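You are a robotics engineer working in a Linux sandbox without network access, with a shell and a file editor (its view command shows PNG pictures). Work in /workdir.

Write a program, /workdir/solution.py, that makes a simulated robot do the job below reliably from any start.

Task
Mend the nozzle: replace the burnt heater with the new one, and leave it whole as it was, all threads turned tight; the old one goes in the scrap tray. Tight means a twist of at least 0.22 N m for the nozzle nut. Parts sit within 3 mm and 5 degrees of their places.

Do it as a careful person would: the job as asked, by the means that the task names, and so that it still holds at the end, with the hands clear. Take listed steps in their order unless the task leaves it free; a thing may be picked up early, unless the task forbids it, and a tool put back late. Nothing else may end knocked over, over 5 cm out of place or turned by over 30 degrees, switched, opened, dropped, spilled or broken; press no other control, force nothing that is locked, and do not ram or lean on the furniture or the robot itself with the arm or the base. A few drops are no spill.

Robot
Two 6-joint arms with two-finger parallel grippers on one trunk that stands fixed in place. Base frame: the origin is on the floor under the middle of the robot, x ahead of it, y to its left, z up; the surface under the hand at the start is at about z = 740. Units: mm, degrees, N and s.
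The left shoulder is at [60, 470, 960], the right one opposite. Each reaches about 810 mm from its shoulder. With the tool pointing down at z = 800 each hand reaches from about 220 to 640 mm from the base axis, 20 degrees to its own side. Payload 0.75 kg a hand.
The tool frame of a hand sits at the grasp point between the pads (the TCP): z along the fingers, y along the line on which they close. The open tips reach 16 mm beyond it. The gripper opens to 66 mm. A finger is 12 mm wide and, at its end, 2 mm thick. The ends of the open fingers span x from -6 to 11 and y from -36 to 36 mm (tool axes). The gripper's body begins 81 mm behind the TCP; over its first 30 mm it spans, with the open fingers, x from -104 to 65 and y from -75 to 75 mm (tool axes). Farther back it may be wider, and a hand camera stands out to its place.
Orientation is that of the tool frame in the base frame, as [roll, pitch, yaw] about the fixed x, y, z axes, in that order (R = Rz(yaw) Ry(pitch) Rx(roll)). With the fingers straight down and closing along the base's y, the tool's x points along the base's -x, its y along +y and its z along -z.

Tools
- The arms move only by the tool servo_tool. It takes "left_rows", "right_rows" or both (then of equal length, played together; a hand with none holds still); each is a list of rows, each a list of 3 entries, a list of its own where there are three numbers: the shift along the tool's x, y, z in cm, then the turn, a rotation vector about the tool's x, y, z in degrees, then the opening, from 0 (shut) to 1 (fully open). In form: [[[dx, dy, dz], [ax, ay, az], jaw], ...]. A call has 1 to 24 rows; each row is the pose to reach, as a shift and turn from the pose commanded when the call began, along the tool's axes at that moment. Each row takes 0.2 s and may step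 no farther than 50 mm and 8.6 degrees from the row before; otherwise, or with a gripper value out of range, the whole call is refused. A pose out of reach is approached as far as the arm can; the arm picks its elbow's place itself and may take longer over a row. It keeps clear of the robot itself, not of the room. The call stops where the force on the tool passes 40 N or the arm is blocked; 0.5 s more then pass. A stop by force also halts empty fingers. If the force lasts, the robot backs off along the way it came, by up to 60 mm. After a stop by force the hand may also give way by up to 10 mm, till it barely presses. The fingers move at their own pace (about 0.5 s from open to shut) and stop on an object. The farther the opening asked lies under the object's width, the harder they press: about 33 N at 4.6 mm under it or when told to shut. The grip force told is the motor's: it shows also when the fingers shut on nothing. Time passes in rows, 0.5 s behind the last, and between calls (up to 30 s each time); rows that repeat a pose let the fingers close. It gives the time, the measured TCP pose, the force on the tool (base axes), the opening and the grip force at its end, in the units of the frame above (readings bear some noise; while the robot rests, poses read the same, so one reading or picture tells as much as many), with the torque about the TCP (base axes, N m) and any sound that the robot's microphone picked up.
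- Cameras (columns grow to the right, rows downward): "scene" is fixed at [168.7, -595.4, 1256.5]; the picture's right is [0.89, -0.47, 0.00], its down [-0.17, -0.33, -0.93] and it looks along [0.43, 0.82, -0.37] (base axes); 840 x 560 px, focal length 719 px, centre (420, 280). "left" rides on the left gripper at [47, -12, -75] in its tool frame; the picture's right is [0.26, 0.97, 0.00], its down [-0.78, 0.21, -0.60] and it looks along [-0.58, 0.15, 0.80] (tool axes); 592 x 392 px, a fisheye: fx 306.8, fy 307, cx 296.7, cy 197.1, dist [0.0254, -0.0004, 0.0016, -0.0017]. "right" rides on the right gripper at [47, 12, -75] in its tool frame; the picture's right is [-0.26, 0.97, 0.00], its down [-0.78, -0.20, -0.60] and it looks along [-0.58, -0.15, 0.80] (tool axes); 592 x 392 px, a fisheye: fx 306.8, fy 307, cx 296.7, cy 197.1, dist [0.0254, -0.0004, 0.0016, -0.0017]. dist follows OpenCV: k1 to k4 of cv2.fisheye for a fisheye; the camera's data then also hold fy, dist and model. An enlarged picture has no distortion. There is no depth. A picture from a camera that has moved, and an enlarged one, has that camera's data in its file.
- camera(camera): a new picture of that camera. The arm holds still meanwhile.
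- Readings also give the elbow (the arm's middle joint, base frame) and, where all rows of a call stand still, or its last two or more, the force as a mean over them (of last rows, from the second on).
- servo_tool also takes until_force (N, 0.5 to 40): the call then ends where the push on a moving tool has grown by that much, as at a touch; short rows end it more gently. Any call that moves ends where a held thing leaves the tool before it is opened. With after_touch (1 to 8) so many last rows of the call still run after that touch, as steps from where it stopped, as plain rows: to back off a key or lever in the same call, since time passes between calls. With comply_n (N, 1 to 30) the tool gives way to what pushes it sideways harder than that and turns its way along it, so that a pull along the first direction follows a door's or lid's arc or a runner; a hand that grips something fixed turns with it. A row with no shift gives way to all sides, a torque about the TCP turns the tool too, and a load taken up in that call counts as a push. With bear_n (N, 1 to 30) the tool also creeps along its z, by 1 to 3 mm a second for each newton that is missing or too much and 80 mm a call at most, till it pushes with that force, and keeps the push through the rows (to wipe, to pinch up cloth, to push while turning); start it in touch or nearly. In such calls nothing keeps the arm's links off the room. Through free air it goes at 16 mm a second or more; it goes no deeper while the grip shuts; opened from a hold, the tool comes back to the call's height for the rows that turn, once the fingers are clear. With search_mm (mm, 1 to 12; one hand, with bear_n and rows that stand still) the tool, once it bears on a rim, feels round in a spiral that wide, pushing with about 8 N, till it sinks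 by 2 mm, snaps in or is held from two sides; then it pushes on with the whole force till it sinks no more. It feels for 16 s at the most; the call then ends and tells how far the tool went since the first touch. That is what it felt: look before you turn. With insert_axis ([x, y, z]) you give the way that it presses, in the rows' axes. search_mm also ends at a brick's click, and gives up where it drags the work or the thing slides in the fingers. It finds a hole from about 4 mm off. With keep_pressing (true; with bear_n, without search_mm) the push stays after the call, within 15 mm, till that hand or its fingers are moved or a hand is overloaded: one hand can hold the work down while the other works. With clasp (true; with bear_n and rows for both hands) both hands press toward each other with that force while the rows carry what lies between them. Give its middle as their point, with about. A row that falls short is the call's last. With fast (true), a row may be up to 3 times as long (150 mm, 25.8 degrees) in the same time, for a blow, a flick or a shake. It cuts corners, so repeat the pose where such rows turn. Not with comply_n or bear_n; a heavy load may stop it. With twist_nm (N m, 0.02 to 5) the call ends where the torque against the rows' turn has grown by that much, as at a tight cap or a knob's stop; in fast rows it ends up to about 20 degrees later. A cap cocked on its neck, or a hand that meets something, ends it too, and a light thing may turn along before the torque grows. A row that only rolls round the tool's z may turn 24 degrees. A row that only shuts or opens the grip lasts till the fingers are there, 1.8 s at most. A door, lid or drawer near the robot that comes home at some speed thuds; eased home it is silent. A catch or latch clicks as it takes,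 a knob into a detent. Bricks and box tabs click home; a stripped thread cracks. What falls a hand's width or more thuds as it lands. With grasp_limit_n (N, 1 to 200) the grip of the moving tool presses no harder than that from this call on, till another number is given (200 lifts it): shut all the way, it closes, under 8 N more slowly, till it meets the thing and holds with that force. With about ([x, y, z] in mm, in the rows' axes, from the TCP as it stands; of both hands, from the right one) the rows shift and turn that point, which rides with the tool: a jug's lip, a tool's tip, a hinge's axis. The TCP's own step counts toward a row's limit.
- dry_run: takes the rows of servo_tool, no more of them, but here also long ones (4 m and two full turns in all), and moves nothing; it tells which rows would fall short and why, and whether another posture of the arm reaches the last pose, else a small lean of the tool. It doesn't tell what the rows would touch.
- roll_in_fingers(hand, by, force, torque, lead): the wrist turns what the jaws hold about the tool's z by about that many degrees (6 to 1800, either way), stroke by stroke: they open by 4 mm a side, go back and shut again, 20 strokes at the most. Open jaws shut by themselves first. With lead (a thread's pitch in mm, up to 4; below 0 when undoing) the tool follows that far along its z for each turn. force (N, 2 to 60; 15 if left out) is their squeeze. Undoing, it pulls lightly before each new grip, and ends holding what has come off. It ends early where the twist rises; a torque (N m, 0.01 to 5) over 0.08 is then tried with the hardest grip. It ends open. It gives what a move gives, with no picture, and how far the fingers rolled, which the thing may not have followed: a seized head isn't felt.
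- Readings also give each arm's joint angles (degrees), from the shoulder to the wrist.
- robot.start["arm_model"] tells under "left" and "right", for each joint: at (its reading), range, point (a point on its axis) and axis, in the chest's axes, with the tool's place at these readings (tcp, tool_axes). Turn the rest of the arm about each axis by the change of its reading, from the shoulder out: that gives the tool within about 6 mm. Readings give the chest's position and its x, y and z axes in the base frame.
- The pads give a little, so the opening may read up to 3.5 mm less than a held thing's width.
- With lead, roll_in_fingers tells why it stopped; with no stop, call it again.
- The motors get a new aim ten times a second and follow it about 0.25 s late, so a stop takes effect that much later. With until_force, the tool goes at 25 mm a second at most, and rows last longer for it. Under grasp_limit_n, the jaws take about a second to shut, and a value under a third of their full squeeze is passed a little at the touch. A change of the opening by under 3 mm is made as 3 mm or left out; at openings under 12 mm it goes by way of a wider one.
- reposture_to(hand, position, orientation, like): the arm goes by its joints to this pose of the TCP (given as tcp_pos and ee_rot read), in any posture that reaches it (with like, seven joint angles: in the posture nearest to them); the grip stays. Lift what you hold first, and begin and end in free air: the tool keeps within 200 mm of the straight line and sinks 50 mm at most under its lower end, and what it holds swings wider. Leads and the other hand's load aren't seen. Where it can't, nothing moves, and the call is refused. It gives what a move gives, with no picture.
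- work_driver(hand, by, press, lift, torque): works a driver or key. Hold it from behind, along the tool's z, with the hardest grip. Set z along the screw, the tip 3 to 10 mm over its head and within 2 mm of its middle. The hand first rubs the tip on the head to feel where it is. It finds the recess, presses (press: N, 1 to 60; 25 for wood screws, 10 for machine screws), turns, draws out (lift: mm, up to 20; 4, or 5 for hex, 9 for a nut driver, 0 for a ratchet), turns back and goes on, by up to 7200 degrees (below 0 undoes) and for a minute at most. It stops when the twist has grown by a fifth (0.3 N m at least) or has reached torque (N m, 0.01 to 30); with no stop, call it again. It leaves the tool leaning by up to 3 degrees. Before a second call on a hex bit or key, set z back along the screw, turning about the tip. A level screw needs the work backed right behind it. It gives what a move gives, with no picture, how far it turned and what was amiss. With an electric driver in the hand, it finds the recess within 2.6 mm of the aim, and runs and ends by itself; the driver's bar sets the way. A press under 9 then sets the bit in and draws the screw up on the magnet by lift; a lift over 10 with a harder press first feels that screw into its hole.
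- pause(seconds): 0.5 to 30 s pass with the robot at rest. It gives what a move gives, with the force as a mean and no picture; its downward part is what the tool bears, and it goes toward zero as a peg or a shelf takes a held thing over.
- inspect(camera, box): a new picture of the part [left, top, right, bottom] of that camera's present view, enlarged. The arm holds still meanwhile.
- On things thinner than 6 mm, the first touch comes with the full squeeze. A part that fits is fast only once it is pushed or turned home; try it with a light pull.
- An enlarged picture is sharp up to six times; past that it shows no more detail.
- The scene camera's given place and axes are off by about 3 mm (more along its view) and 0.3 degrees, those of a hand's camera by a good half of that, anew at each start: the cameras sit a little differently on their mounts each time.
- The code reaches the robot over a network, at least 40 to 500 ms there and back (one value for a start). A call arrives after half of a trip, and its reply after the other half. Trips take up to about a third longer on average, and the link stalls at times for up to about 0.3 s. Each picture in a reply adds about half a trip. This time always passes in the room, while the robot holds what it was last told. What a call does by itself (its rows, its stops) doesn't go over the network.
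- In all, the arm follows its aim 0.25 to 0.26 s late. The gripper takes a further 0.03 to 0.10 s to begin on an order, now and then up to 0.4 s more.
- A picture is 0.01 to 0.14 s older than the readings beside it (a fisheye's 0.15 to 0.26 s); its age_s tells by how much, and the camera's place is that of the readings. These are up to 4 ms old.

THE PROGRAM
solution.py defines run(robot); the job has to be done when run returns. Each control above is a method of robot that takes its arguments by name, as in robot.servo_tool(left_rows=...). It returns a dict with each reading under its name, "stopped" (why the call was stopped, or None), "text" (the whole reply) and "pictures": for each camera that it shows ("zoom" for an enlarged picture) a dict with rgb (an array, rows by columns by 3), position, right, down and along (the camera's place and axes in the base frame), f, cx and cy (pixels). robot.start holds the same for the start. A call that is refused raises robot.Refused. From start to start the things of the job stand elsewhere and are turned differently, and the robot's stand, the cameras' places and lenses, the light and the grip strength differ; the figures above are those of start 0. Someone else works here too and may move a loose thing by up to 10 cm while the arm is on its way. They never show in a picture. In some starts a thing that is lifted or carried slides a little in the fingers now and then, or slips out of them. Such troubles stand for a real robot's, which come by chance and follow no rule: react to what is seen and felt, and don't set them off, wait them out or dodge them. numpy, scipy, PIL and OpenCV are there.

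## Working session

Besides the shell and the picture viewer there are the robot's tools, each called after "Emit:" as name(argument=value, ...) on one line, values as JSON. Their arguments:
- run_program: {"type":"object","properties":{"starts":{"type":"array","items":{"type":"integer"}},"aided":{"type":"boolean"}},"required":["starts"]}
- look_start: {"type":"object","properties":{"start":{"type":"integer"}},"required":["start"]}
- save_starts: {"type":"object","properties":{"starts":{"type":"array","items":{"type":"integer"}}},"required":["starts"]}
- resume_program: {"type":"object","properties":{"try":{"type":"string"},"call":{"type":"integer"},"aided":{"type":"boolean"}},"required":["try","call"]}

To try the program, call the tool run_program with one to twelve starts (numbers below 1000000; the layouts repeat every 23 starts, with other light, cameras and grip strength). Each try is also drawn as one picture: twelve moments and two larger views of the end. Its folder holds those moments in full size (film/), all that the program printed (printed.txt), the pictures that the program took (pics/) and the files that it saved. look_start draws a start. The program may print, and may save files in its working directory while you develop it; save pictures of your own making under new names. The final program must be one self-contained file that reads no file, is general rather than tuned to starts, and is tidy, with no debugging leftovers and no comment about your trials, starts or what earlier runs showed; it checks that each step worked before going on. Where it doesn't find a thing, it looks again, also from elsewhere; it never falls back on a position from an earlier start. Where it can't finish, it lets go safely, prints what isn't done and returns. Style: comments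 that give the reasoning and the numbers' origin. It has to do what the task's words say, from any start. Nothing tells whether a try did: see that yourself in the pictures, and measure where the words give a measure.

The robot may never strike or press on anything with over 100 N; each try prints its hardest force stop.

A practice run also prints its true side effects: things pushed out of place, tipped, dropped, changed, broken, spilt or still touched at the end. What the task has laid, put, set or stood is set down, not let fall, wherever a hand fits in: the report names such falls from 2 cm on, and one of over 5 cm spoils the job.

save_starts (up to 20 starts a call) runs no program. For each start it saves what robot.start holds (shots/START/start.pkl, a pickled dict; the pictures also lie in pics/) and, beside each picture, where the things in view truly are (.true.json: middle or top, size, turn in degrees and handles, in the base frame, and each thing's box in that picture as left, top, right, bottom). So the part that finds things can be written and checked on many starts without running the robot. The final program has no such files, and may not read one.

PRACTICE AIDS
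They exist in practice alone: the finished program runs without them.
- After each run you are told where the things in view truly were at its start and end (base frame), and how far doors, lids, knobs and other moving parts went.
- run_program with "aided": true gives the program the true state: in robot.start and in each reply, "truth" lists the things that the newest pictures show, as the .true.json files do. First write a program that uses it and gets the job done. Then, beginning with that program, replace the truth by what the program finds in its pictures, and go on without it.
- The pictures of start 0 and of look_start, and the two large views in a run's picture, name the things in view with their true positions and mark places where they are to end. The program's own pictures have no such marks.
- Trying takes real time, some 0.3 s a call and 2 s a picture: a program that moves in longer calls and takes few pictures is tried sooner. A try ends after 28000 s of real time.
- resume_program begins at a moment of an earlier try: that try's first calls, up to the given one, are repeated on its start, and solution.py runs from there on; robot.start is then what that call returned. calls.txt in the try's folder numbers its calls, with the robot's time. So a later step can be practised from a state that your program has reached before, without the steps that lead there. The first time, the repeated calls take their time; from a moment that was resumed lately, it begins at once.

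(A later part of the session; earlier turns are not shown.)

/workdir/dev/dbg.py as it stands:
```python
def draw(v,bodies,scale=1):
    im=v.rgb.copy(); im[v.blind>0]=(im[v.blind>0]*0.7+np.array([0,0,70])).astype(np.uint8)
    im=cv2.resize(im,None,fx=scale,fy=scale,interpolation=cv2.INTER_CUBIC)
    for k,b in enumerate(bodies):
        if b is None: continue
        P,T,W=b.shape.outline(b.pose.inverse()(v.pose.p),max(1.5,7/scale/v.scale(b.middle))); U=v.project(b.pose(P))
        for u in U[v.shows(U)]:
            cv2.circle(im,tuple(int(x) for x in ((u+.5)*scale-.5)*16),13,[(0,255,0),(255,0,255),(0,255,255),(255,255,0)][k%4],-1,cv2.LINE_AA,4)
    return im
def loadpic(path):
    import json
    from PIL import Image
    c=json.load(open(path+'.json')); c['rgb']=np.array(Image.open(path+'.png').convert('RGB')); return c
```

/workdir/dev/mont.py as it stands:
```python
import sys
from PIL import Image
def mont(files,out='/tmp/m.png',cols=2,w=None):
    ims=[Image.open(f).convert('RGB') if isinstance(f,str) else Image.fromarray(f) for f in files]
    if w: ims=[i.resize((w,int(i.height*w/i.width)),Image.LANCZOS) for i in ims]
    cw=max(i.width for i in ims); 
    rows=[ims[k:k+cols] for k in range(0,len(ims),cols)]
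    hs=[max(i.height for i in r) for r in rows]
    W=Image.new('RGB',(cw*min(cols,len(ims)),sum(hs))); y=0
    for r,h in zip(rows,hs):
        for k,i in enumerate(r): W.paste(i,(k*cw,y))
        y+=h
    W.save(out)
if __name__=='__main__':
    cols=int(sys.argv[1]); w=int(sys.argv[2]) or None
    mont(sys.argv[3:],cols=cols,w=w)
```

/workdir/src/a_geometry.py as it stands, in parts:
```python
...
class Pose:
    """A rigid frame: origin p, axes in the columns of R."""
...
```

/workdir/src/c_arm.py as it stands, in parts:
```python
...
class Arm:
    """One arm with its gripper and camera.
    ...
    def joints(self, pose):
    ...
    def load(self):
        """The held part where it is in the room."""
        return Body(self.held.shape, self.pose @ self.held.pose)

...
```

```bash
cd /workdir/runs/008_start0; ls | head -5; grep -v follow log.txt | cut -c1-210
```

```text
calls.txt
f001.jpg
f002.jpg
f003.jpg
f004.jpg
[0s #1] fit f001 find_nozzle<survey nozzle 0.65 [485.11 205.58 739.77] axis [0.02 0.  ]
[0s #1] fit f002 find_standing<survey scrap tray 0.50 [558.32 -32.33 739.9 ] axis [ 0. -0.]
[0s #1] fit f003 find_standing<survey new heater 0.62 [609.26 242.01 739.97] axis [ 0. -0.]
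[10s #4] fit f004 sight<calibrate nozzle 0.69 [490.26 199.26 739.57] axis [0.39 1.3 ]
[10s #4]   corrected by [-6.38  2.12  0.94] [ 1.32  0.32 -3.11] error [-6.38  2.12  0.94] [ 1.32  0.32 -3.11]
[10s #5] fit f005 sight<calibrate nozzle 0.68 [485.4  205.12 739.72] axis [ 0.19 -0.04]
[10s #5]   corrected by [-1.15 -0.01  0.03] [ 0.07 -0.18  0.  ] error [-7.53  2.11  0.97] [ 1.39  0.15 -3.11]
[16s #7] fit f006 sight<calibrate nozzle 0.71 [485.45 207.23 739.73] axis [-0.1  -0.29]
[16s #7]   corrected by [ 0.36 -0.61  0.27] [-0.3  -0.07  0.24] error [-7.17  1.51  1.25] [ 1.09  0.07 -2.86]
[21s #11] fit f007 sight<calibrate nozzle 0.69 [484.93 205.9  740.32] axis [-0.   -0.06]
[21s #11]   corrected by [ 0.25 -0.06 -0.32] [-0.05 -0.03 -0.09] error [-6.92  1.45  0.93] [ 1.04  0.04 -2.95]
[34s #19] NOTE stroke 0 [ -0.81   0.52 142.33] 33.30 0.04
[42s #23] NOTE stroke 1 [ -1.01   1.11 144.33] 33.30 0.05
[51s #27] NOTE stroke 2 [ -1.21   1.01 146.53] 33.30 0.00
[60s #31] NOTE stroke 3 [ -1.42   1.71 148.53] 33.30 0.06
[69s #35] NOTE stroke 4 [ -0.71   0.62 150.13] 33.30 0.01
[70s #36] NOTE pull 4.90
[81s #43] NOTE bring nozzle nut tilt 15 to [357.73 284.78 740.  ]
[85s #45] fit f008 sight<calibrate nozzle 0.66 [484.84 203.5  739.51] axis [0.09 0.49]
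[85s #45]   corrected by [-0.16  0.15  0.56] [ 0.47  0.18 -0.08] error [-7.08  1.59  1.49] [ 1.5   0.24 -3.03]
[93s #50] fit f009 measure_load<measure_load nozzle nut 0.71 [484.02 205.63 900.35] axis [-0.46  0.25]
[93s #50]   held [ 0.7   0.19 -0.72] axis [-13.41   0.06] was [0.14 0.13 0.06] [-14.82   0.06] opening 33.00
[98s #52] fit f010 measure_load<measure_load nozzle nut 0.80 [358.76 283.74 770.49] axis [ 0.81 -0.01]
[98s #52]   held [ 0.45  0.13 -0.69] axis [-14.54   0.02] was [ 0.7   0.19 -0.72] [-13.41   0.06] opening 33.00
[107s #58] fit f011 sight<stand nozzle nut 0.72 [362.46 283.11 741.44] axis [-0.65 -0.35]
[112s #60] NOTE bring cover tube tilt 15 to [317.73 364.78 740.  ]
[116s #62] fit f012 sight<calibrate nozzle 0.71 [485.09 206.57 740.25] axis [-0.03 -0.05]
[116s #62]   corrected by [ 0.55 -0.62 -0.25] [-0.06  0.   -0.09] error [-6.53  0.98  1.25] [ 1.45  0.24 -3.13]
[128s #69] fit f013 measure_load<measure_load cover tube 0.67 [483.39 206.64 907.01] axis [-0.35 -0.13]
[128s #69]   held [ 1.99 -0.17 -2.96] axis [-14.72  -0.16] was [ 0.54  0.47 -0.82] [-15.21   0.1 ] opening 38.00
[133s #71] fit f014 measure_load<measure_load cover tube 0.59 [317.8  365.01 770.56] axis [-0.1   0.28]
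[133s #71]   held [ 1.63  0.03 -2.48] axis [-14.86  -0.1 ] was [ 1.99 -0.17 -2.96] [-14.72  -0.16] opening 38.00
[142s #77] fit f015 sight<stand cover tube 0.54 [321.41 362.42 741.49] axis [-0.3  -0.03]
[142s #77] NOTE bring burnt heater tilt 25 to [534.03   7.5  743.9 ]
[146s #79] fit f016 sight<calibrate nozzle 0.71 [484.87 205.47 740.25] axis [0.28 0.19]
[146s #79]   corrected by [-0.24 -0.6  -0.32] [ 0.31 -0.13 -0.12] error [-6.77  0.37  0.92] [ 1.76  0.11 -3.24]
[155s #84] fit f017 measure_load<measure_load burnt heater 0.76 [483.46 207.64 904.29] axis [ 0.   -0.97]
[155s #84]   held [-0.04  0.04 -3.4 ] axis [-24.83  -0.12] was [-0.37 -0.69 -1.57] [-24.75  -0.06] opening 29.70
[160s #86] fit f018 measure_load<measure_load burnt heater 0.78 [532.58   7.39 767.79] axis [-0.01 -0.6 ]
[160s #86]   held [ 0.41  0.11 -3.02] axis [-24.8    0.01] was [-0.04  0.04 -3.4 ] [-24.83  -0.12] opening 29.70
[168s #92] fit f019 sight<stand burnt heater 0.66 [537.6    6.17 745.15] axis [-0.39  0.52]
[168s #92] NOTE bring new heater tilt 15 to [485.11 205.58 792.  ]
[173s #94] fit f020 sight<take new heater 0.35 [616.94 245.25 733.14] axis [1.44 0.09]
[179s #98] fit f021 measure_load<measure_load new heater 0.59 [610.82 247.12 761.  ] axis [-0.89 -0.49]
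[179s #98]   held [  3.11  -0.14 -10.42] axis [-11.5   -0.67] was [-1.1   0.53 -1.59] [-14.92  -0.05] opening 29.70
[184s #100] fit f022 measure_load<measure_load new heater 0.58 [443.95 233.35 917.77] axis [ 1.91 -1.48]
[184s #100]   held [ 3.11  0.04 -8.89] axis [-14.02  -0.58] was [  3.11  -0.14 -10.42] [-11.5   -0.67] opening 29.70
[184s #101] fit f023 sight<calibrate nozzle 0.79 [485.87 205.04 739.55] axis [-0.07 -0.15]
[184s #101]   corrected by [-1.02  0.5   0.42] [-0.17 -0.02  0.26] error [-7.79  0.87  1.35] [ 1.59  0.09 -2.98]
[191s #106] fit f024 sight<calibrate nozzle 0.66 [484.22 205.87 740.27] axis [-0.13  0.02]
[191s #106]   corrected by [ 1.34  0.41 -0.29] [-0.05  0.12  0.02] error [-6.45  1.28  1.06] [ 1.53  0.21 -2.96]
[194s #109] fit f025 measure_load<measure_load new heater 0.59 [485.28 205.32 875.35] axis [-0.03 -0.04]
[194s #109]   held [ 3.24 -0.06 -9.05] axis [-14.01  -0.52] was [ 3.11  0.04 -8.89] [-14.02  -0.58] opening 29.70
[194s #110] fit f026 sight<calibrate nozzle 0.66 [485.23 205.59 739.73] axis [ 0.04 -0.  ]
[194s #110]   corrected by [-0.2  -0.13  0.27] [ 0.02 -0.04 -0.02] error [-6.65  1.15  1.33] [ 1.55  0.17 -2.98]
[201s #115] NOTE down 123.50 3.63
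[203s #116] NOTE down 109.50 4.43
[206s #117] NOTE down 64.00 3.13
[208s #118] NOTE seat -0.47
[212s #122] fit f027 sight<calibrate nozzle 0.67 [485.67 205.64 740.22] axis [-0.06 -0.04]
[212s #122]   corrected by [-0.36 -0.11 -0.21] [-0.07  0.03 -0.17] error [-7.    1.04  1.12] [ 1.48  0.2  -3.16]
[212s #123] fit f028 sight<thread_on new heater 0.56 [484.54 205.57 794.21] axis [-0.47  0.15]
[212s #123] NOTE sits [-0.57 -0.01 54.21] 0.56
[212s #123] NOTE bring cover tube tilt 15 to [485.11 205.58 792.  ]
[217s #125] fit f029 sight<take cover tube 0.51 [321.   362.77 741.13] axis [-0.28 -0.07]
[223s #129] fit f030 measure_load<measure_load cover tube 0.57 [321.61 362.94 772.98] axis [-3.46 -1.11]
[223s #129]   held [ 3.84 -0.65 -2.51] axis [-11.98  -0.72] was [ 0.9  -0.13  0.26] [-15.03   0.07] opening 37.60
[228s #131] fit f031 measure_load<measure_load cover tube 0.60 [440.33 233.53 914.55] axis [ 0.71 -0.41]
[228s #131]   held [ 3.57 -0.56 -2.07] axis [-12.16  -0.75] was [ 3.84 -0.65 -2.51] [-11.98  -0.72] opening 37.60
[228s #132] fit f032 sight<calibrate nozzle 0.48 [485.29 197.22 739.07] axis [ 0.2 -0. ]
[228s #132]   corrected by [-5.26  6.42  0.78] [ 0.1  -0.17  0.19] error [-12.28   7.45   1.9 ] [ 1.59  0.03 -2.97]
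[234s #136] fit f033 sight<calibrate nozzle 0.35 [486.12 213.45 740.98] axis [-0.05  0.05]
[234s #136]   corrected by [ 3.55 -7.29 -0.99] [0.02 0.07 0.04] error [-8.62  0.21  0.91] [ 1.61  0.1  -2.92]
[240s #141] fit f034 measure_load<measure_load cover tube 0.68 [485.7  205.43 857.78] axis [ 2.58 -0.89]
[240s #141]   held [ 1.62 -0.15 -0.67] axis [-14.77  -0.14] was [ 3.57 -0.56 -2.07] [-12.16  -0.75] opening 37.60
[240s #142] fit f035 sight<calibrate nozzle 0.60 [483.65 206.04 739.62] axis [0.04 0.06]
[240s #142]   corrected by [1.48 0.15 0.38] [ 0.07 -0.   -0.14] error [-7.14  0.36  1.3 ] [ 1.68  0.1  -3.06]
[246s #146] NOTE down 106.00 9.54
[248s #147] NOTE down 92.00 4.94
[251s #148] NOTE down 64.00 10.94
[253s #149] NOTE seat 14.84
[258s #153] fit f036 sight<calibrate nozzle 0.57 [485.03 205.11 740.08] axis [ 0.08 -0.14]
[258s #153]   corrected by [-0.67  0.72 -0.11] [-0.07 -0.14 -0.1 ] error [-7.8   1.08  1.19] [ 1.61 -0.05 -3.16]
[258s #154] fit f037 sight<thread_on cover tube 0.23 [482.62 207.15 796.24] axis [ 0.82 -0.65]
[258s #154] NOTE sits [-2.49  1.57 56.24] 0.23
[258s #154] NOTE bring nozzle nut tilt 15 to [485.11 205.58 865.  ]
[262s #156] fit f038 sight<take nozzle nut 0.64 [362.57 282.64 741.06] axis [-1.04  0.07]
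[268s #160] fit f039 measure_load<measure_load nozzle nut 0.78 [363.24 285.18 771.63] axis [-0.61 -0.4 ]
[268s #160]   held [ 2.33  0.08 -1.01] axis [-15.88   0.22] was [ 0.47 -0.42 -0.01] [-14.7    0.04] opening 33.30
[272s #162] fit f040 measure_load<measure_load nozzle nut 0.72 [440.85 233.74 914.1 ] axis [-0.5  -0.16]
[272s #162]   held [ 2.49  0.09 -0.8 ] axis [-14.86   0.02] was [ 2.33  0.08 -1.01] [-15.88   0.22] opening 33.30
[272s #163] fit f041 sight<calibrate nozzle 0.76 [485.43 205.59 740.04] axis [-0.26  0.2 ]
[272s #163]   corrected by [ 0.84 -0.37  0.24] [0.03 0.33 0.09] error [-6.96  0.71  1.43] [ 1.64  0.28 -3.07]
[277s #167] fit f042 sight<calibrate nozzle 0.59 [484.98 205.73 740.23] axis [-0.1  -0.06]
[277s #167]   corrected by [ 0.36  0.26 -0.24] [-0.1   0.05 -0.13] error [-6.6   0.97  1.19] [ 1.54  0.33 -3.2 ]
[280s #170] fit f043 measure_load<measure_load nozzle nut 0.70 [485.38 205.68 885.65] axis [-0.3  -0.31]
[280s #170]   held [ 2.5   0.07 -0.82] axis [-14.84  -0.09] was [ 2.49  0.09 -0.8 ] [-14.86   0.02] opening 33.30
[280s #171] fit f044 sight<calibrate nozzle 0.65 [485.08 205.78 739.47] axis [-0.1  -0.01]
[280s #171]   corrected by [0.36 0.02 0.53] [-0.06  0.08 -0.08] error [-6.24  0.99  1.72] [ 1.47  0.41 -3.29]
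[287s #176] NOTE down 132.50 10.27
[288s #177] NOTE down 137.00 5.57
[291s #178] NOTE seat 16.47
[295s #182] fit f045 sight<calibrate nozzle 0.38 [488.69 204.43 741.16] axis [ 2.31 -1.27]
[295s #182]   corrected by [-14.16  -1.64  -2.28] [ 0.14 -2.63  0.46] error [-20.39  -0.68  -0.57] [ 1.69 -2.22 -2.79]
[295s #183] fit f046 sight<thread_on nozzle nut 0.38 [483.65 203.88 866.69] axis [-2.17  0.26]
[295s #183] NOTE sits [ -1.46  -1.7  126.69] 0.38
[299s #185] fit f047 sight<calibrate nozzle 0.53 [479.97 208.31 737.52] axis [-0.68 -0.3 ]
[299s #185]   corrected by [7.19 2.42 2.42] [-0.61  0.42  0.09] error [-13.2    1.73   1.86] [ 1.07 -1.81 -2.7 ]
[302s #188] fit f048 sight<calibrate nozzle 0.52 [485.45 206.08 740.62] axis [-0.05 -0.09]
[302s #188]   corrected by [-0.04 -0.34 -0.62] [-0.1  -0.01 -0.21] error [-13.24   1.39   1.24] [ 0.96 -1.82 -2.9 ]
[319s #196] NOTE stroke 0 [ -2.8    1.82 137.94] 37.00 0.00 149.35 None
[322s #199] fit f049 sight<screw nozzle nut 0.71 [479.55 208.78 866.06] axis [-1.26  0.19]
[322s #199] NOTE sits [ -5.56   3.2  126.06] 0.71
[329s #203] STOPPED clock: 329.4
left_tcp_pos: [487.3, 193.8, 876.3]
left_ee_rot: [176.2, -0.9, -113.3]
left_ft_force: [-0.4, -0.8, 1.7]
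left_torque: [0.02, 0.09, 0.0]
left_opening: 32.3
left_gripper_force: 5.0
left_joint angles: [32.3, 38.3, 0.0, 67.7, 1.5, 77.6, 98.6]
left_elbow: [257.2, 346.0, 1158.0]
right_tcp_pos: [285.6, -281.8, 1057.5]
right_ee_rot: [179.6, 2.0, -140.2]
right_ft_force: [1.0, 0.1, 0.2]
right_torque: [-0.02, 0.0, -0.01]
right_opening: 66.0
right_gripper_force: 0.2
right_joint angles: [39.6, -13.6, 0.0, 105.2, 0.4, 86.5, -0.3]
right_elbow: [49.9, -478.1, 1266.1]
left joints allow a turn about the tool's z of: [270.0, -70.0]
chest position: [-0.0, -0.2, 960.0]
chest axes: [[1.0, 0.0, 0.0], [0.0, 1.0, 0.0], [0.0, 0.0, 1.0]]
stopped in row 6 (left hand): the torque grew by the amount asked; the commanded pose is now the measured one
[329s #203] NOTE stroke 1 [ -8.18  -3.42 137.54] 32.30 -0.00 -98.59 stopped in row 6 (left hand): the torque grew by the amount asked; the commanded pose is now the measured one
[334s #207] NOTE tighten -0.03 -18.08 -17.50
[335s #208] NOTE tighten -0.06 -15.91 -15.00
[335s #209] NOTE tighten -0.05 -13.39 -12.50
[336s #210] NOTE tighten -0.03 -10.93 -10.00
[337s #211] NOTE tighten -0.06 -8.42 -7.50
[338s #212] NOTE tighten -0.07 -5.80 -5.00
[339s #213] NOTE tighten -0.05 -3.26 -2.50
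[339s #214] NOTE tighten -0.05 -0.74 0.00
[340s #215] NOTE tighten 0.02 1.82 2.50
[341s #216] NOTE tighten -0.08 4.06 5.00
[342s #217] NOTE tighten -0.05 6.60 7.50
[342s #218] NOTE tighten -0.03 9.12 10.00
[343s #219] NOTE tighten -0.05 11.49 12.50
[344s #220] NOTE tighten -0.05 14.12 15.00
[345s #221] NOTE tighten -0.02 16.66 17.50
[346s #222] NOTE tighten -0.06 19.23 20.00
[346s #223] NOTE tighten -0.03 21.93 22.50
[347s #224] NOTE tighten -0.06 23.85 25.00
[348s #225] NOTE tighten -0.06 26.69 27.50
[349s #226] NOTE tighten -0.03 29.08 30.00
[350s #227] NOTE tighten -0.03 31.72 32.50
[350s #228] NOTE tighten -0.07 34.30 35.00
[351s #229] NOTE tighten -0.05 36.78 37.50
[352s #230] NOTE tighten -0.09 39.36 40.00
[353s #231] NOTE tighten -0.06 41.66 42.50
[354s #232] NOTE tighten -0.09 44.34 45.00
[354s #233] NOTE tighten -0.03 46.68 47.50
[355s #234] NOTE tighten -0.04 49.07 50.00
[356s #235] NOTE tighten -0.04 51.70 52.50
[357s #236] NOTE tighten -0.10 54.25 55.00
[362s #241] fit f050 sight<calibrate nozzle 0.63 [485.14 205.22 740.37] axis [-1.22  0.97]
[362s #241]   corrected by [ 4.7  -0.2  -0.29] [0.15 1.55 0.15] error [-8.54  1.2   0.94] [ 1.07 -0.27 -2.77]
[362s #242] fit f051 sight<screw nozzle nut 0.73 [484.03 205.88 865.13] axis [0.23 0.06]
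[362s #242] NOTE sits [ -1.08   0.3  125.13] 0.73
[366s #243] END
```

View /workdir/runs/008_start0/film.png

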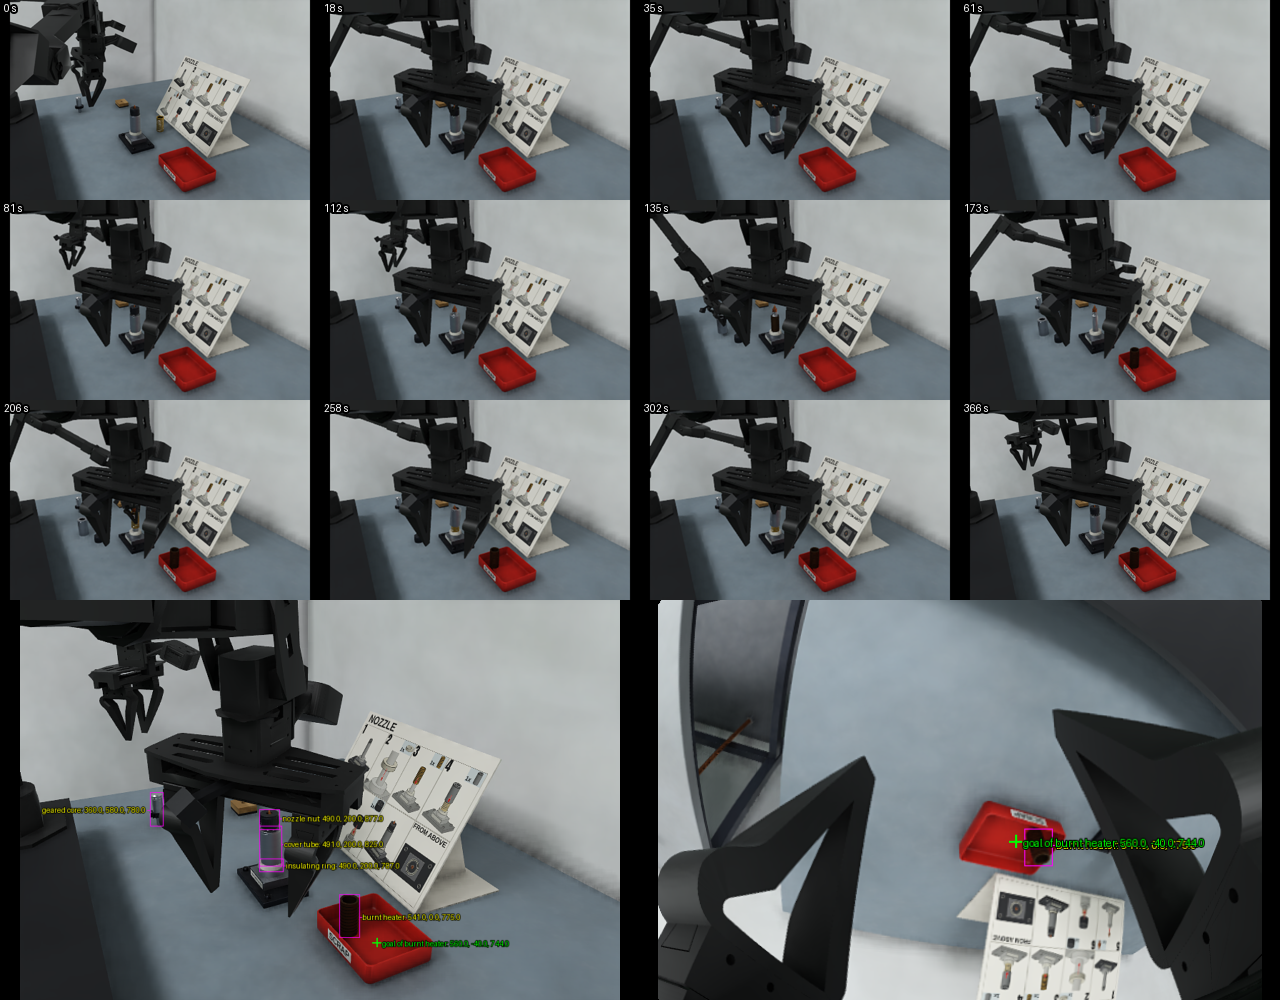

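```bash
cd /workdir/runs/008_start0; python3 /workdir/dev/mont.py 4 470 f0{13,15,20,21,24,28,30,32,33,35,37,45,47,49,50,51}.jpg; grep follow log.txt | cut -c1-190 | sed 's/  */ /g' | awk 'NR<14 || (NR>52 && NR<95)'
```

```text
[6s #2] follow rest 15 - at [ 286.8 -279.4 1054.8] miss [ 3.68 -0.3 -4.9 ] q [ 0.28 1.39 -0.44 -0.5 0.05 0.11] lag [ 0.15 -0.36 0.06 -0.47 -0.25 0.01]
[10s #3] follow view_nozzle 14 - at [421.2 244.9 955.6] miss [ 0.04 0.35 -0.6 ] q [ 0.09 0.1 -0.03 -0.11 0.03 0.03] lag [-0.04 0.55 0.47 -0.22 -0.27 0.28]
[16s #6] follow at_nut 12 - at [484.74 206.09 924.67] miss [ 0.58 -0.24 0.33] q [-0.03 -0.04 0. 0.01 -0.17 0.13] lag [ 0.15 0.51 0.48 -0.2 -0.44 -0.08]
[18s #8] follow at_nut 6 - at [486.12 205.97 884.25] miss [-0.65 -0.88 0.75] q [-0.03 -0.36 0.49 -0.19 -0.38 0.14] lag [-0.09 0.15 0.97 -0.08 -0.82 0.42]
[19s #9] follow at_nut 1 - at [484.22 206.38 884.05] miss [ 1.17 -0.21 0.95] q [-0.03 0.22 -0.57 0.01 0.41 -0.33] lag [-0.12 -1.68 0.38 -0.29 -0.19 -0.05]
[21s #10] follow at_nut 1 - at [484.43 205.58 884.45] miss [0.58 0.36 0.55] q [ 0.04 0.19 -0.45 0.01 0.41 -0.26] lag [-0.08 0.45 -0.86 -0.29 0.36 -0.27]
[22s #12] follow at_nut 2 - at [483.91 205.5 878.73] miss [0.98 0.71 1.27] q [ 0.09 -0.17 0.05 -0.02 -0.29 0.33] lag [ 0.23 0.28 0.2 -0.37 -0.29 0.06]
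[24s #13] follow at_nut 1 - at [485.1 206.29 878.93] miss [ 0.39 -0.6 1.07] q [-0.14 -0.21 0.16 0.18 -0.26 -0.46] lag [ 0.1 -1.89 0.37 -0.17 -0.55 -0. ]
[25s #14] follow at_nut 1 - at [486.2 205.09 880.53] miss [-1.18 -0.17 -0.53] q [-0.03 0. 0.1 0.04 0.19 0.27] lag [-0.13 -1.88 0.46 -0.01 -0.36 0.1 ]
[26s #15] follow at_nut 1 - at [485. 205.79 881.03] miss [ 0.21 -0.13 -1.03] q [ 0. 0.17 -0.1 -0.05 0.01 0.14] lag [-0.13 -1.72 0.37 -0.11 0.14 0.28]
[70s #36] follow unscrew 2 T at [484.5 205.7 895.03] miss [-0.35 0.37 1.1 ] q [ 0.01 -0.17 0.07 0.09 0.05 0.48] lag [-0.06 -2.05 -0.62 -0.15 0.19 0.01]
[72s #37] follow press 3 T at [484.4 206.29 889.93] miss [ 0.05 -0.08 -1.8 ] q [ 0.01 0.22 -0.03 -0.04 -0.05 0.32] lag [-0.07 0.39 0.34 -0.07 -0.4 0.47]
[77s #41] follow unscrew 3 - at [486. 205. 938.03] miss [-1.38 0.32 -1.9 ] q [ 0.03 0.14 0.13 0.01 0.22 -0.97] lag [ 0.02 -1.75 -0.56 -0.2 0.36 -0.12]
[197s #112] follow thread_on 1 - at [490.16 203.59 912.53] miss [-0.01 -1.01 0.97] q [-0.07 -0.1 -0.03 -0.14 0.07 -0.4 ] lag [-0.08 -2.07 -0.49 -0.1 -0.07 -0.2 ]
[198s #113] follow thread_on 1 - at [490.07 202.7 915.23] miss [-0.4 -0.19 -1.73] q [ 0.02 0.19 -0.01 -0.12 0.09 0.25] lag [-0.06 -1.88 -0.47 -0.33 0.35 0.04]
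[199s #114] follow thread_on 1 - at [489.67 202.7 913.63] miss [-0.06 0.02 -0.13] q [ 0.01 -0.14 0.29 -0.04 -0.39 0.02] lag [-0.07 -0.07 -0.17 -0.37 -0.09 0.46]
[201s #115] follow press 3 T at [490.68 201.6 906.13] miss [-1.49 0.42 -3.63] q [ 0.08 0.18 0.37 -0.09 -0.19 0.1 ] lag [-0.01 0.12 0.61 -0.41 -0.46 0.48]
[203s #116] follow press 4 T at [490.67 202.59 892.93] miss [-0.96 -0.42 -4.43] q [-0. 0.46 0.04 -0.14 0.05 -0.15] lag [ 0.06 0.4 0.28 -0.46 -0.22 0.15]
[206s #117] follow press 10 T at [490.27 202.99 846.13] miss [-0.41 -0.55 -3.13] q [-0.05 0.32 0.09 -0.05 -0.23 0.35] lag [ 0.02 0.25 0.33 -0.35 -0.5 0.36]
[208s #118] follow press 6 T at [490.37 202.99 830.53] miss [-0.5 -0.6 -6.53] q [-0.02 0.66 0.23 -0.19 -0.74 0.01] lag [-0.08 0.6 0.47 -0.52 -1.01 0.43]
[212s #121] follow let_go 7 - at [477.06 211.89 908.03] miss [-2.15 -0.03 -4.51] q [-0. 0.48 -0.02 0.02 0.54 -0.23] lag [ 0.06 -1.47 -0.51 -0.07 0.45 -0.17]
[217s #124] follow take 16 - at [304.36 359.26 867.12] miss [-2.24 -0.4 -2.67] q [ 0.11 0.34 0.18 -0.61 0.02 1.03] lag [ 0.17 0.51 0.41 -0.67 0.02 0.86]
[220s #126] follow take 7 - at [321.52 362.93 793.62] miss [-0.63 -0.53 -0.49] q [-0.12 0.04 0.12 0.17 -0.11 -0.55] lag [ 0.05 0.55 -0.3 0.11 -0.11 -0.35]
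[223s #128] follow take 4 T at [322.62 362.93 823.12] miss [0.09 0.04 0.5 ] q [-0.05 -0.01 -0.18 -0.09 0.39 0.16] lag [-0.05 -1.29 -0.48 -0.35 0.64 0.43]
[228s #130] follow thread_on 21 - at [443.91 231.59 964.92] miss [3. 0.3 4.41] q [-0.02 -0.04 -0.73 0.14 0.13 -0.33] lag [-0.1 0.52 -1.03 -0.11 0.38 -0.06]
[231s #133] follow thread_on 7 - at [489.55 204.59 951. ] miss [-0.37 -0.99 2.72] q [-0.09 -0.47 0.29 -0.06 -0.24 -0.05] lag [-0.19 0.05 -0.51 0.08 0.06 -0.25]
[232s #134] follow thread_on 1 - at [489.08 203.8 949.3 ] miss [-0.38 -0.04 4.42] q [ 0.04 -0.47 -0.05 -0.11 0.21 0.18] lag [-0.15 -2. 0.19 -0.27 0.04 -0.03]
[234s #135] follow thread_on 1 - at [488.99 203.31 954. ] miss [-0.57 0.43 -0.28] q [ 0.02 -0.04 0.11 0.08 0.03 0.08] lag [ 0.04 -2.05 -0.43 -0.19 0.19 -0.12]
[236s #137] follow thread_on 7 - at [488.59 203.73 912.91] miss [-0.01 0.28 -3.19] q [ 0.02 0.32 0.08 0.04 -0.2 0.13] lag [ 0.05 0.11 0.33 -0.13 -0.2 0.08]
[237s #138] follow thread_on 1 - at [488.09 203.93 910.31] miss [ 0.52 0.38 -0.59] q [ 0.03 0.25 -0.33 0.05 0.28 0.12] lag [ 0.06 0.37 -0. -0.12 0.07 0.07]
[239s #139] follow thread_on 1 - at [488.09 204.23 907.31] miss [0.68 0.12 2.41] q [-0.01 -0.09 -0.33 0.08 0.31 0.07] lag [ 0.04 0.28 -0.88 0.18 0.54 0.02]
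[240s #140] follow thread_on 1 - at [489.38 203.82 909.31] miss [-0.63 -0.23 0.41] q [-0.02 -0.15 0.17 -0.03 -0.03 0.04] lag [ 0.04 -1.95 -0.63 0.15 0.27 -0.02]
[242s #143] follow thread_on 5 - at [487.72 205.46 908.4 ] miss [-0.54 -1.15 0.36] q [-0.04 -0.2 0.27 -0.29 -0.21 -0.03] lag [-0.18 -2.15 0.41 -0.13 -0.22 -0.25]
[244s #144] follow thread_on 1 - at [486.63 205.17 908.7 ] miss [ 0.24 -0.31 0.06] q [ 0.03 -0.03 0.06 -0.22 -0.15 0.09] lag [-0.15 -2.18 0.47 -0.46 -0.38 -0.13]
[245s #145] follow thread_on 1 - at [486.73 204.88 909. ] miss [-0.01 -0.11 -0.24] q [ 0.03 0.23 -0.4 -0.12 0.56 0.4 ] lag [ 0.07 -1.92 0.07 -0.46 0.18 0.18]
[246s #146] follow press 3 T at [488.73 203.08 907.3 ] miss [-2.66 0.36 -9.54] q [ 0.02 0.75 0.53 0.08 -0.29 0.28] lag [ 0.08 0.84 0.6 -0.23 -0.29 0.23]
[248s #147] follow press 5 T at [488.73 203.48 888.7 ] miss [-2.45 0.02 -4.94] q [-0.01 0.38 0.24 0.04 0.18 0.46] lag [ 0.05 0.47 0.31 -0.22 0.18 0.41]
[251s #148] follow press 7 T at [488.63 203.38 866.7 ] miss [ -2.41 0.16 -10.94] q [ 0.05 0.96 0.55 -0.11 -0.74 -0.13] lag [ 0.11 1.06 0.62 -0.45 -0.74 -0.18]
[253s #149] follow press 8 T at [492.83 201.18 858.6 ] miss [ -7.14 -0.19 -21.84] q [-0.03 1.99 0.82 0.03 -0.52 0.15] lag [ 0.04 2.09 0.89 -0.3 -0.52 -0.01]
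[258s #152] follow let_go 7 - at [474.73 212.38 938.2 ] miss [-0.57 -0.56 -7.11] q [-0.09 0.72 0.18 0.07 -0.2 -0.03] lag [-0.02 -1.45 -0.49 -0.03 0.1 -0.25]
[262s #155] follow take 14 - at [345.22 287.73 834.99] miss [-1.65 0.08 -1.54] q [-0.04 0.18 0.05 0.1 0.27 -0.22] lag [-0.22 0.64 0.21 0.07 0.17 -0.46]
[265s #157] follow take 7 - at [362.74 282.94 762.19] miss [-0.33 -0.53 -0.12] q [-0.14 -0.06 0.28 0.95 -0.46 -1.1 ] lag [-0.14 0.58 -0.18 1.02 -0.46 -1.5 ]
[268s #159] follow take 4 T at [365.11 284.2 792.19] miss [ 0.44 -0.9 0.4 ] q [ 0. -0.05 -0.04 -0.72 -0.07 0.58] lag [-0.11 -1.44 -0.21 -0.66 -0.06 0.53]
[272s #161] follow thread_on 14 - at [442.75 232.44 934.79] miss [ 2.68 -0.53 4.88] q [-0.05 -0.18 -0.63 -0.06 0.22 -0.18] lag [-0.05 0.4 -0.81 0. 0.22 -0.23]
[275s #164] follow thread_on 6 - at [488.07 203.98 924.03] miss [-0.74 -0.3 -0.17] q [ 0.11 -0.19 0.36 -0.45 -0.27 0.23] lag [ 0.1 0.22 -0.44 -0.42 -0.05 0.02]
[276s #165] follow thread_on 1 - at [488.47 203.98 922.43] miss [-1.08 -0.51 1.43] q [-0.02 -0.17 -0.05 -0.09 0.43 -0.01] lag [ 0.08 -1.74 0.18 -0.43 -0.06 0.01]
[277s #166] follow thread_on 1 - at [487.67 203.69 923.23] miss [-0.56 0.17 0.63] q [ 0.01 -0.08 -0.02 0.02 0.22 -0.04] lag [-0.23 -1.82 -0.49 -0.32 0.38 -0.02]
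[279s #168] follow thread_on 3 - at [487.22 204.12 909.59] miss [ 0.05 0.04 -3.23] q [-0.03 0.38 -0.02 0.11 -0.1 -0.04] lag [-0.26 0.47 0.15 0.14 -0.1 -0.42]
[280s #169] follow thread_on 1 - at [487.51 204.31 906.49] miss [-0.1 -0.28 -0.13] q [ 0.09 0.07 -0.12 -0.38 0.19 0.27] lag [-0.17 0.54 0.05 -0.24 0.1 -0.1 ]
[282s #172] follow thread_on 1 - at [488.03 203.94 907.12] miss [-0.72 -0.23 -2.77] q [-0.06 0.18 0.23 0.1 -0.2 -0.15] lag [ 0.06 0.73 0.39 -0.24 -0.2 -0.17]
[283s #173] follow thread_on 1 - at [488.13 203.84 906.92] miss [-0.86 -0.2 -2.57] q [-0.05 0.2 0.15 0.09 -0.03 -0.14] lag [-0.25 0.92 0.53 0.08 -0.24 -0.16]
[284s #174] follow thread_on 1 - at [488.33 203.74 905.82] miss [-1.08 -0.22 -1.47] q [ 0.04 0.07 0.14 -0.22 0.09 -0.16] lag [-0.2 0.99 0.67 -0.14 -0.12 -0.17]
[285s #175] follow thread_on 1 - at [488.23 203.84 905.72] miss [-0.94 -0.25 -1.37] q [ 0.05 0.09 0.08 -0.26 0.13 0.36] lag [ 0.11 1.01 0.75 -0.57 0.31 0.35]
[287s #176] follow press 3 T at [490.93 202.34 903.62] miss [ -4.03 -0.41 -10.27] q [ 0.03 0.85 0.43 -0.23 0.23 0.29] lag [ 0.12 1.84 1.18 -0.57 0.05 0.14]
[288s #177] follow press 2 T at [490.03 202.84 903.42] miss [-3. -0.35 -5.57] q [-0.01 0.52 0.06 -0.09 0.63 0.27] lag [ 0.1 1.51 0.81 -0.43 0.93 0.22]
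```

View /tmp/m.png

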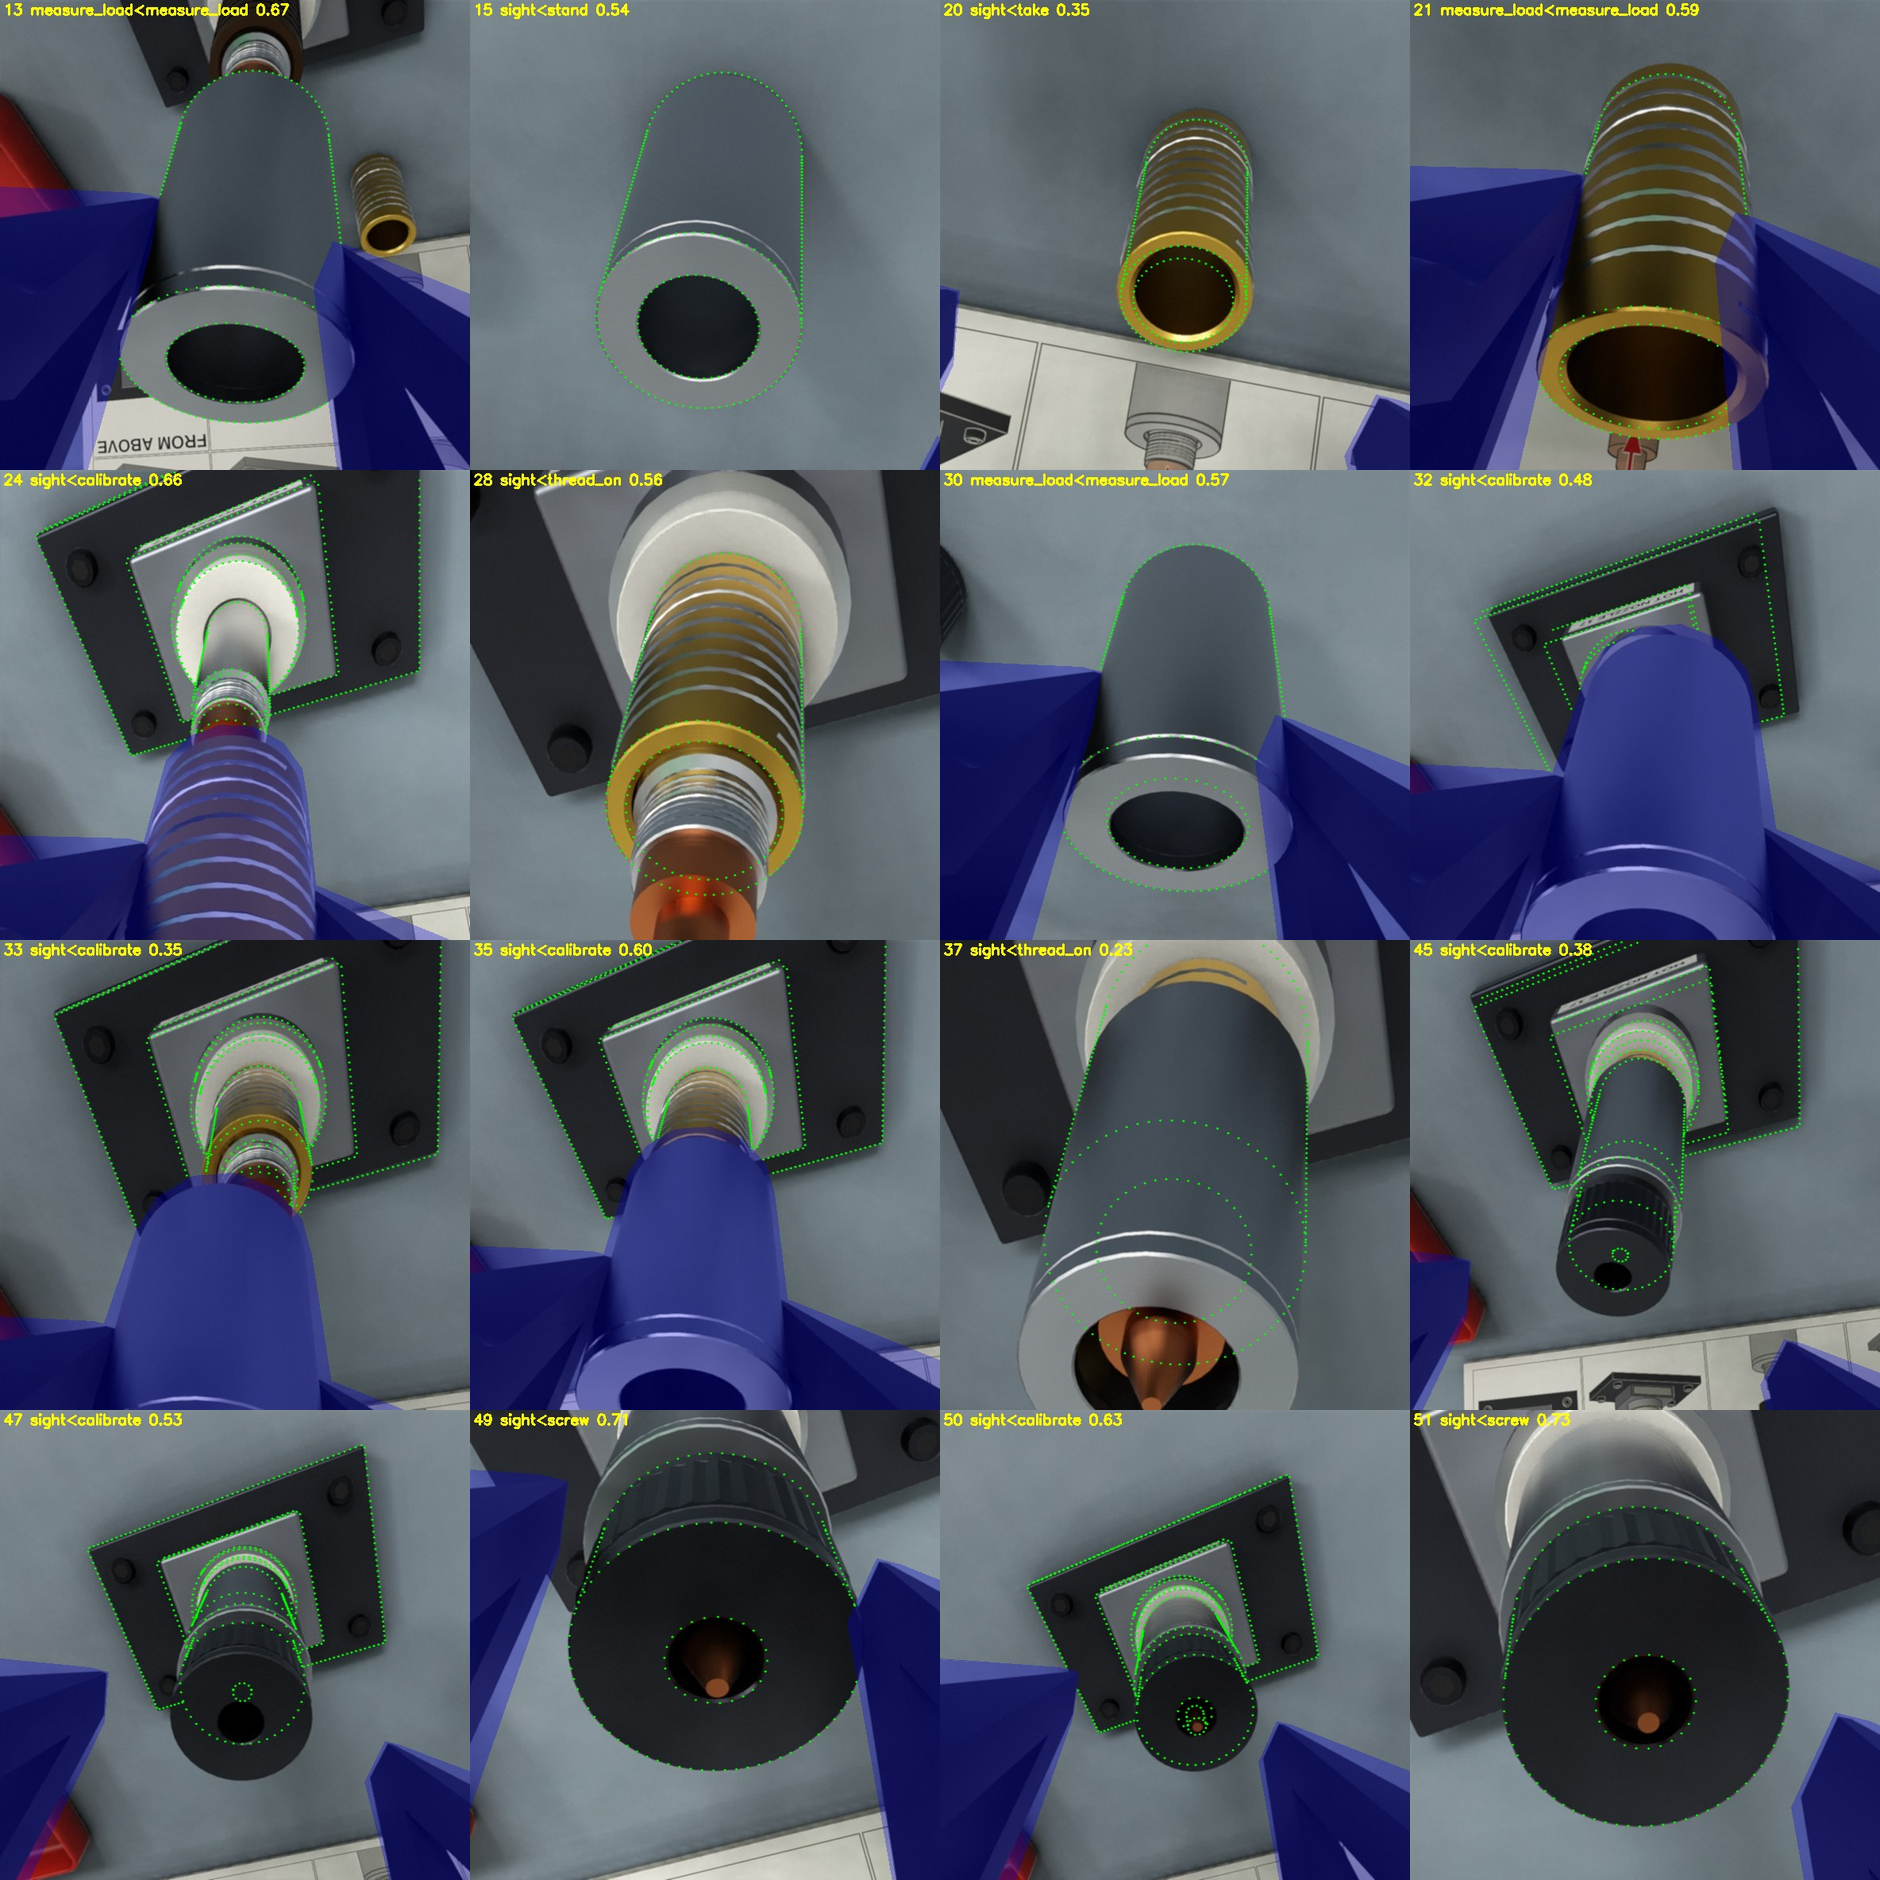

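```bash
cd /workdir; cat > /tmp/d.py <<'EOF'
for f in ('src/a_geometry.py','src/b_vision.py','src/c_arm.py','dev/dbg.py'): exec(open(f).read())
import sys,pickle
np.set_printoptions(precision=2,suppress=True,linewidth=190)
class R: pass
for s in (0,5,7):
    log,am,side=pickle.load(open(f'runs/007_start{s}/log.pkl','rb'))
    r=R(); r.start=pickle.load(open(f'shots/{s}/start.pkl','rb')); A=Arm(r,side)
    Q=np.array([A.joints(Pose(e['p'],e['R'])) for e in log]); J=np.array([e['q'][[0,1,3,4,5,6]] for e in log])*[-1,1,1,-1,1,-1]
    C=np.array([A.joints(Pose(e['cp'],e['cR'])) for e in log])
    d=Q-J; print(s,'ik - joints mean',d[3:].mean(0),'std',d[3:45].std(0),d[52:].std(0), 'start',d[0])
    if s==0:
        for k in range(1,22): print(log[k]['kind'][:2],'dJ',J[k]-J[k-1],'dC',C[k]-C[k-1],'lag',C[k]-J[k]-d[3:].mean(0))
EOF
python3 /tmp/d.py; sed -n 1,12p runs/008_start0/calls.txt | cut -c1-300; cat runs/008_start0/pics/004_zoom.json 2>/dev/null || ls runs/008_start0/pics | head
```

```text
0 ik - joints mean [  0.01  11.18 -11.23   0.     0.    -0.03] std [0.03 0.04 0.06 0.05 0.06 0.04] [0.04 0.03 0.06 0.04 0.06 0.07] start [  0.04  11.26 -11.34   0.04   0.09  -0.07]
mo dJ [ -9.3  31.7 -22.5   0.1  -8.9  22.3] dC [ -9.43  32.19 -23.5    0.    -8.69  22.7 ] lag [-0.03  0.11 -0.55 -0.2  -0.51  0.44]
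mo dJ [ 0.4  0.   2.3  1.5 -2.1  0.6] dC [ 0.56 -0.72  3.35  1.98 -2.33  0.4 ] lag [ 0.13 -0.61  0.5   0.28 -0.74  0.24]
pa dJ [0.  0.  0.1 0.1 0.  0. ] dC [0. 0. 0. 0. 0. 0.] lag [ 0.13 -0.61  0.4   0.18 -0.74  0.24]
mo dJ [ 0.1  0.  -0.3  0.   0.1  0.1] dC [ 0.09  0.53 -0.99 -0.    0.46  0.1 ] lag [ 0.12 -0.08 -0.29  0.17 -0.38  0.24]
mo dJ [ 0.   0.   0.5  0.  -0.1  0. ] dC [-0.03 -0.91  1.52  0.   -0.6  -0.05] lag [ 0.09 -1.    0.73  0.18 -0.88  0.19]
mo dJ [ 0.2  0.   1.2  0.  -0.7  0.1] dC [ 0.14 -0.41  1.01  0.01 -0.61  0.12] lag [ 0.04 -1.4   0.53  0.19 -0.79  0.21]
mo dJ [-1.6  0.  -3.1 -1.7  0.5 -2. ] dC [-1.71  1.57 -4.42 -2.46  1.1  -2.41] lag [-0.07  0.17 -0.78 -0.58 -0.19 -0.2 ]
mo dJ [-0.1  0.  -0.6 -0.3  0.8 -0.1] dC [-0.12 -0.48  0.07  0.    0.4  -0.12] lag [-0.09 -0.3  -0.11 -0.27 -0.59 -0.22]
pa dJ [ 0.   0.  -0.1  0.   0.   0. ] dC [0. 0. 0. 0. 0. 0.] lag [-0.09 -0.3  -0.01 -0.27 -0.59 -0.22]
mo dJ [ 0.1  0.2 -0.8 -0.1  0.4  0.2] dC [ 0.4   0.45 -0.84 -0.01  0.39  0.4 ] lag [ 0.21 -0.06 -0.05 -0.18 -0.6  -0.03]
mo dJ [ 0.   0.  -0.4  0.   0.5  0. ] dC [-0.37 -0.16 -0.45  0.01  0.61 -0.37] lag [-0.16 -0.22 -0.1  -0.17 -0.48 -0.4 ]
mo dJ [-0.3  2.  -3.5  1.1  3.9 -1.5] dC [-0.29  2.25 -3.66  1.14  3.85 -1.14] lag [-0.14  0.04 -0.26 -0.13 -0.53 -0.04]
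mo dJ [-0.2  0.   0.2  0.  -0.2 -0.2] dC [-0.2  -0.73  1.33 -0.   -0.6  -0.21] lag [-0.15 -0.69  0.87 -0.14 -0.93 -0.05]
mo dJ [-0.2  0.   1.3  0.  -0.2 -0.2] dC [-0.11 -0.91  1.04 -0.   -0.12 -0.11] lag [-0.06 -1.6   0.6  -0.14 -0.86  0.03]
pa dJ [ 0.   0.   0.1  0.  -0.1  0. ] dC [0. 0. 0. 0. 0. 0.] lag [-0.06 -1.6   0.5  -0.14 -0.76  0.03]
mo dJ [-0.1 -0.1 -0.2  0.   0.4  0. ] dC [-0.13  0.28 -1.01 -0.    0.73 -0.12] lag [-0.09 -1.22 -0.31 -0.14 -0.42 -0.09]
mo dJ [ 2.3  0.   0.8 -2.5 -1.2  3.6] dC [ 2.55 -0.81  1.67 -2.55 -1.51  3.9 ] lag [ 0.16 -2.03  0.56 -0.2  -0.73  0.21]
mo dJ [ 0.   0.  -0.8  0.   0.7  0. ] dC [-0.1   0.64 -1.58  0.    0.93 -0.13] lag [ 0.05 -1.39 -0.22 -0.19 -0.5   0.08]
mo dJ [-0.2  0.  -0.3  0.   0.5 -0.2] dC [-0.46 -0.18 -0.24 -0.    0.4  -0.48] lag [-0.21 -1.56 -0.16 -0.19 -0.6  -0.2 ]
mo dJ [ 0.1 -0.1 -0.6  0.   0.3  0.1] dC [ 0.46  0.21 -0.32  0.    0.12  0.45] lag [ 0.15 -1.25  0.12 -0.19 -0.77  0.15]
pa dJ [ 0.   0.  -0.1  0.   0.   0. ] dC [0. 0. 0. 0. 0. 0.] lag [ 0.15 -1.25  0.22 -0.19 -0.77  0.15]
5 ik - joints mean [  0.01  11.21 -11.23  -0.01  -0.02  -0.05] std [0.03 0.09 0.16 0.04 0.11 0.04] [0.03 0.04 0.06 0.05 0.05 0.06] start [ -0.01  11.27 -11.27   0.03   0.04  -0.  ]
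7 ik - joints mean [ 73.06  11.17 -11.2   -0.43  -0.03   0.2 ] std [1.49 0.05 0.07 2.58 0.05 2.5 ] [2.   0.04 0.05 2.77 0.06 3.61] start [ 76.49  11.25 -11.29  -0.23   0.02  76.47]
1 0.1 s camera
2 6.4 s servo_tool
3 10.2 s servo_tool
4 10.3 s inspect
5 12.0 s inspect
6 15.6 s servo_tool
7 15.7 s inspect
8 18.2 s servo_tool
9 19.4 s servo_tool
10 20.6 s servo_tool
11 20.7 s inspect
12 22.3 s servo_tool
000_left.json
000_left.png
000_right.json
000_right.png
000_scene.json
000_scene.png
001_scene.json
001_scene.png
005_zoom.json
005_zoom.png
```

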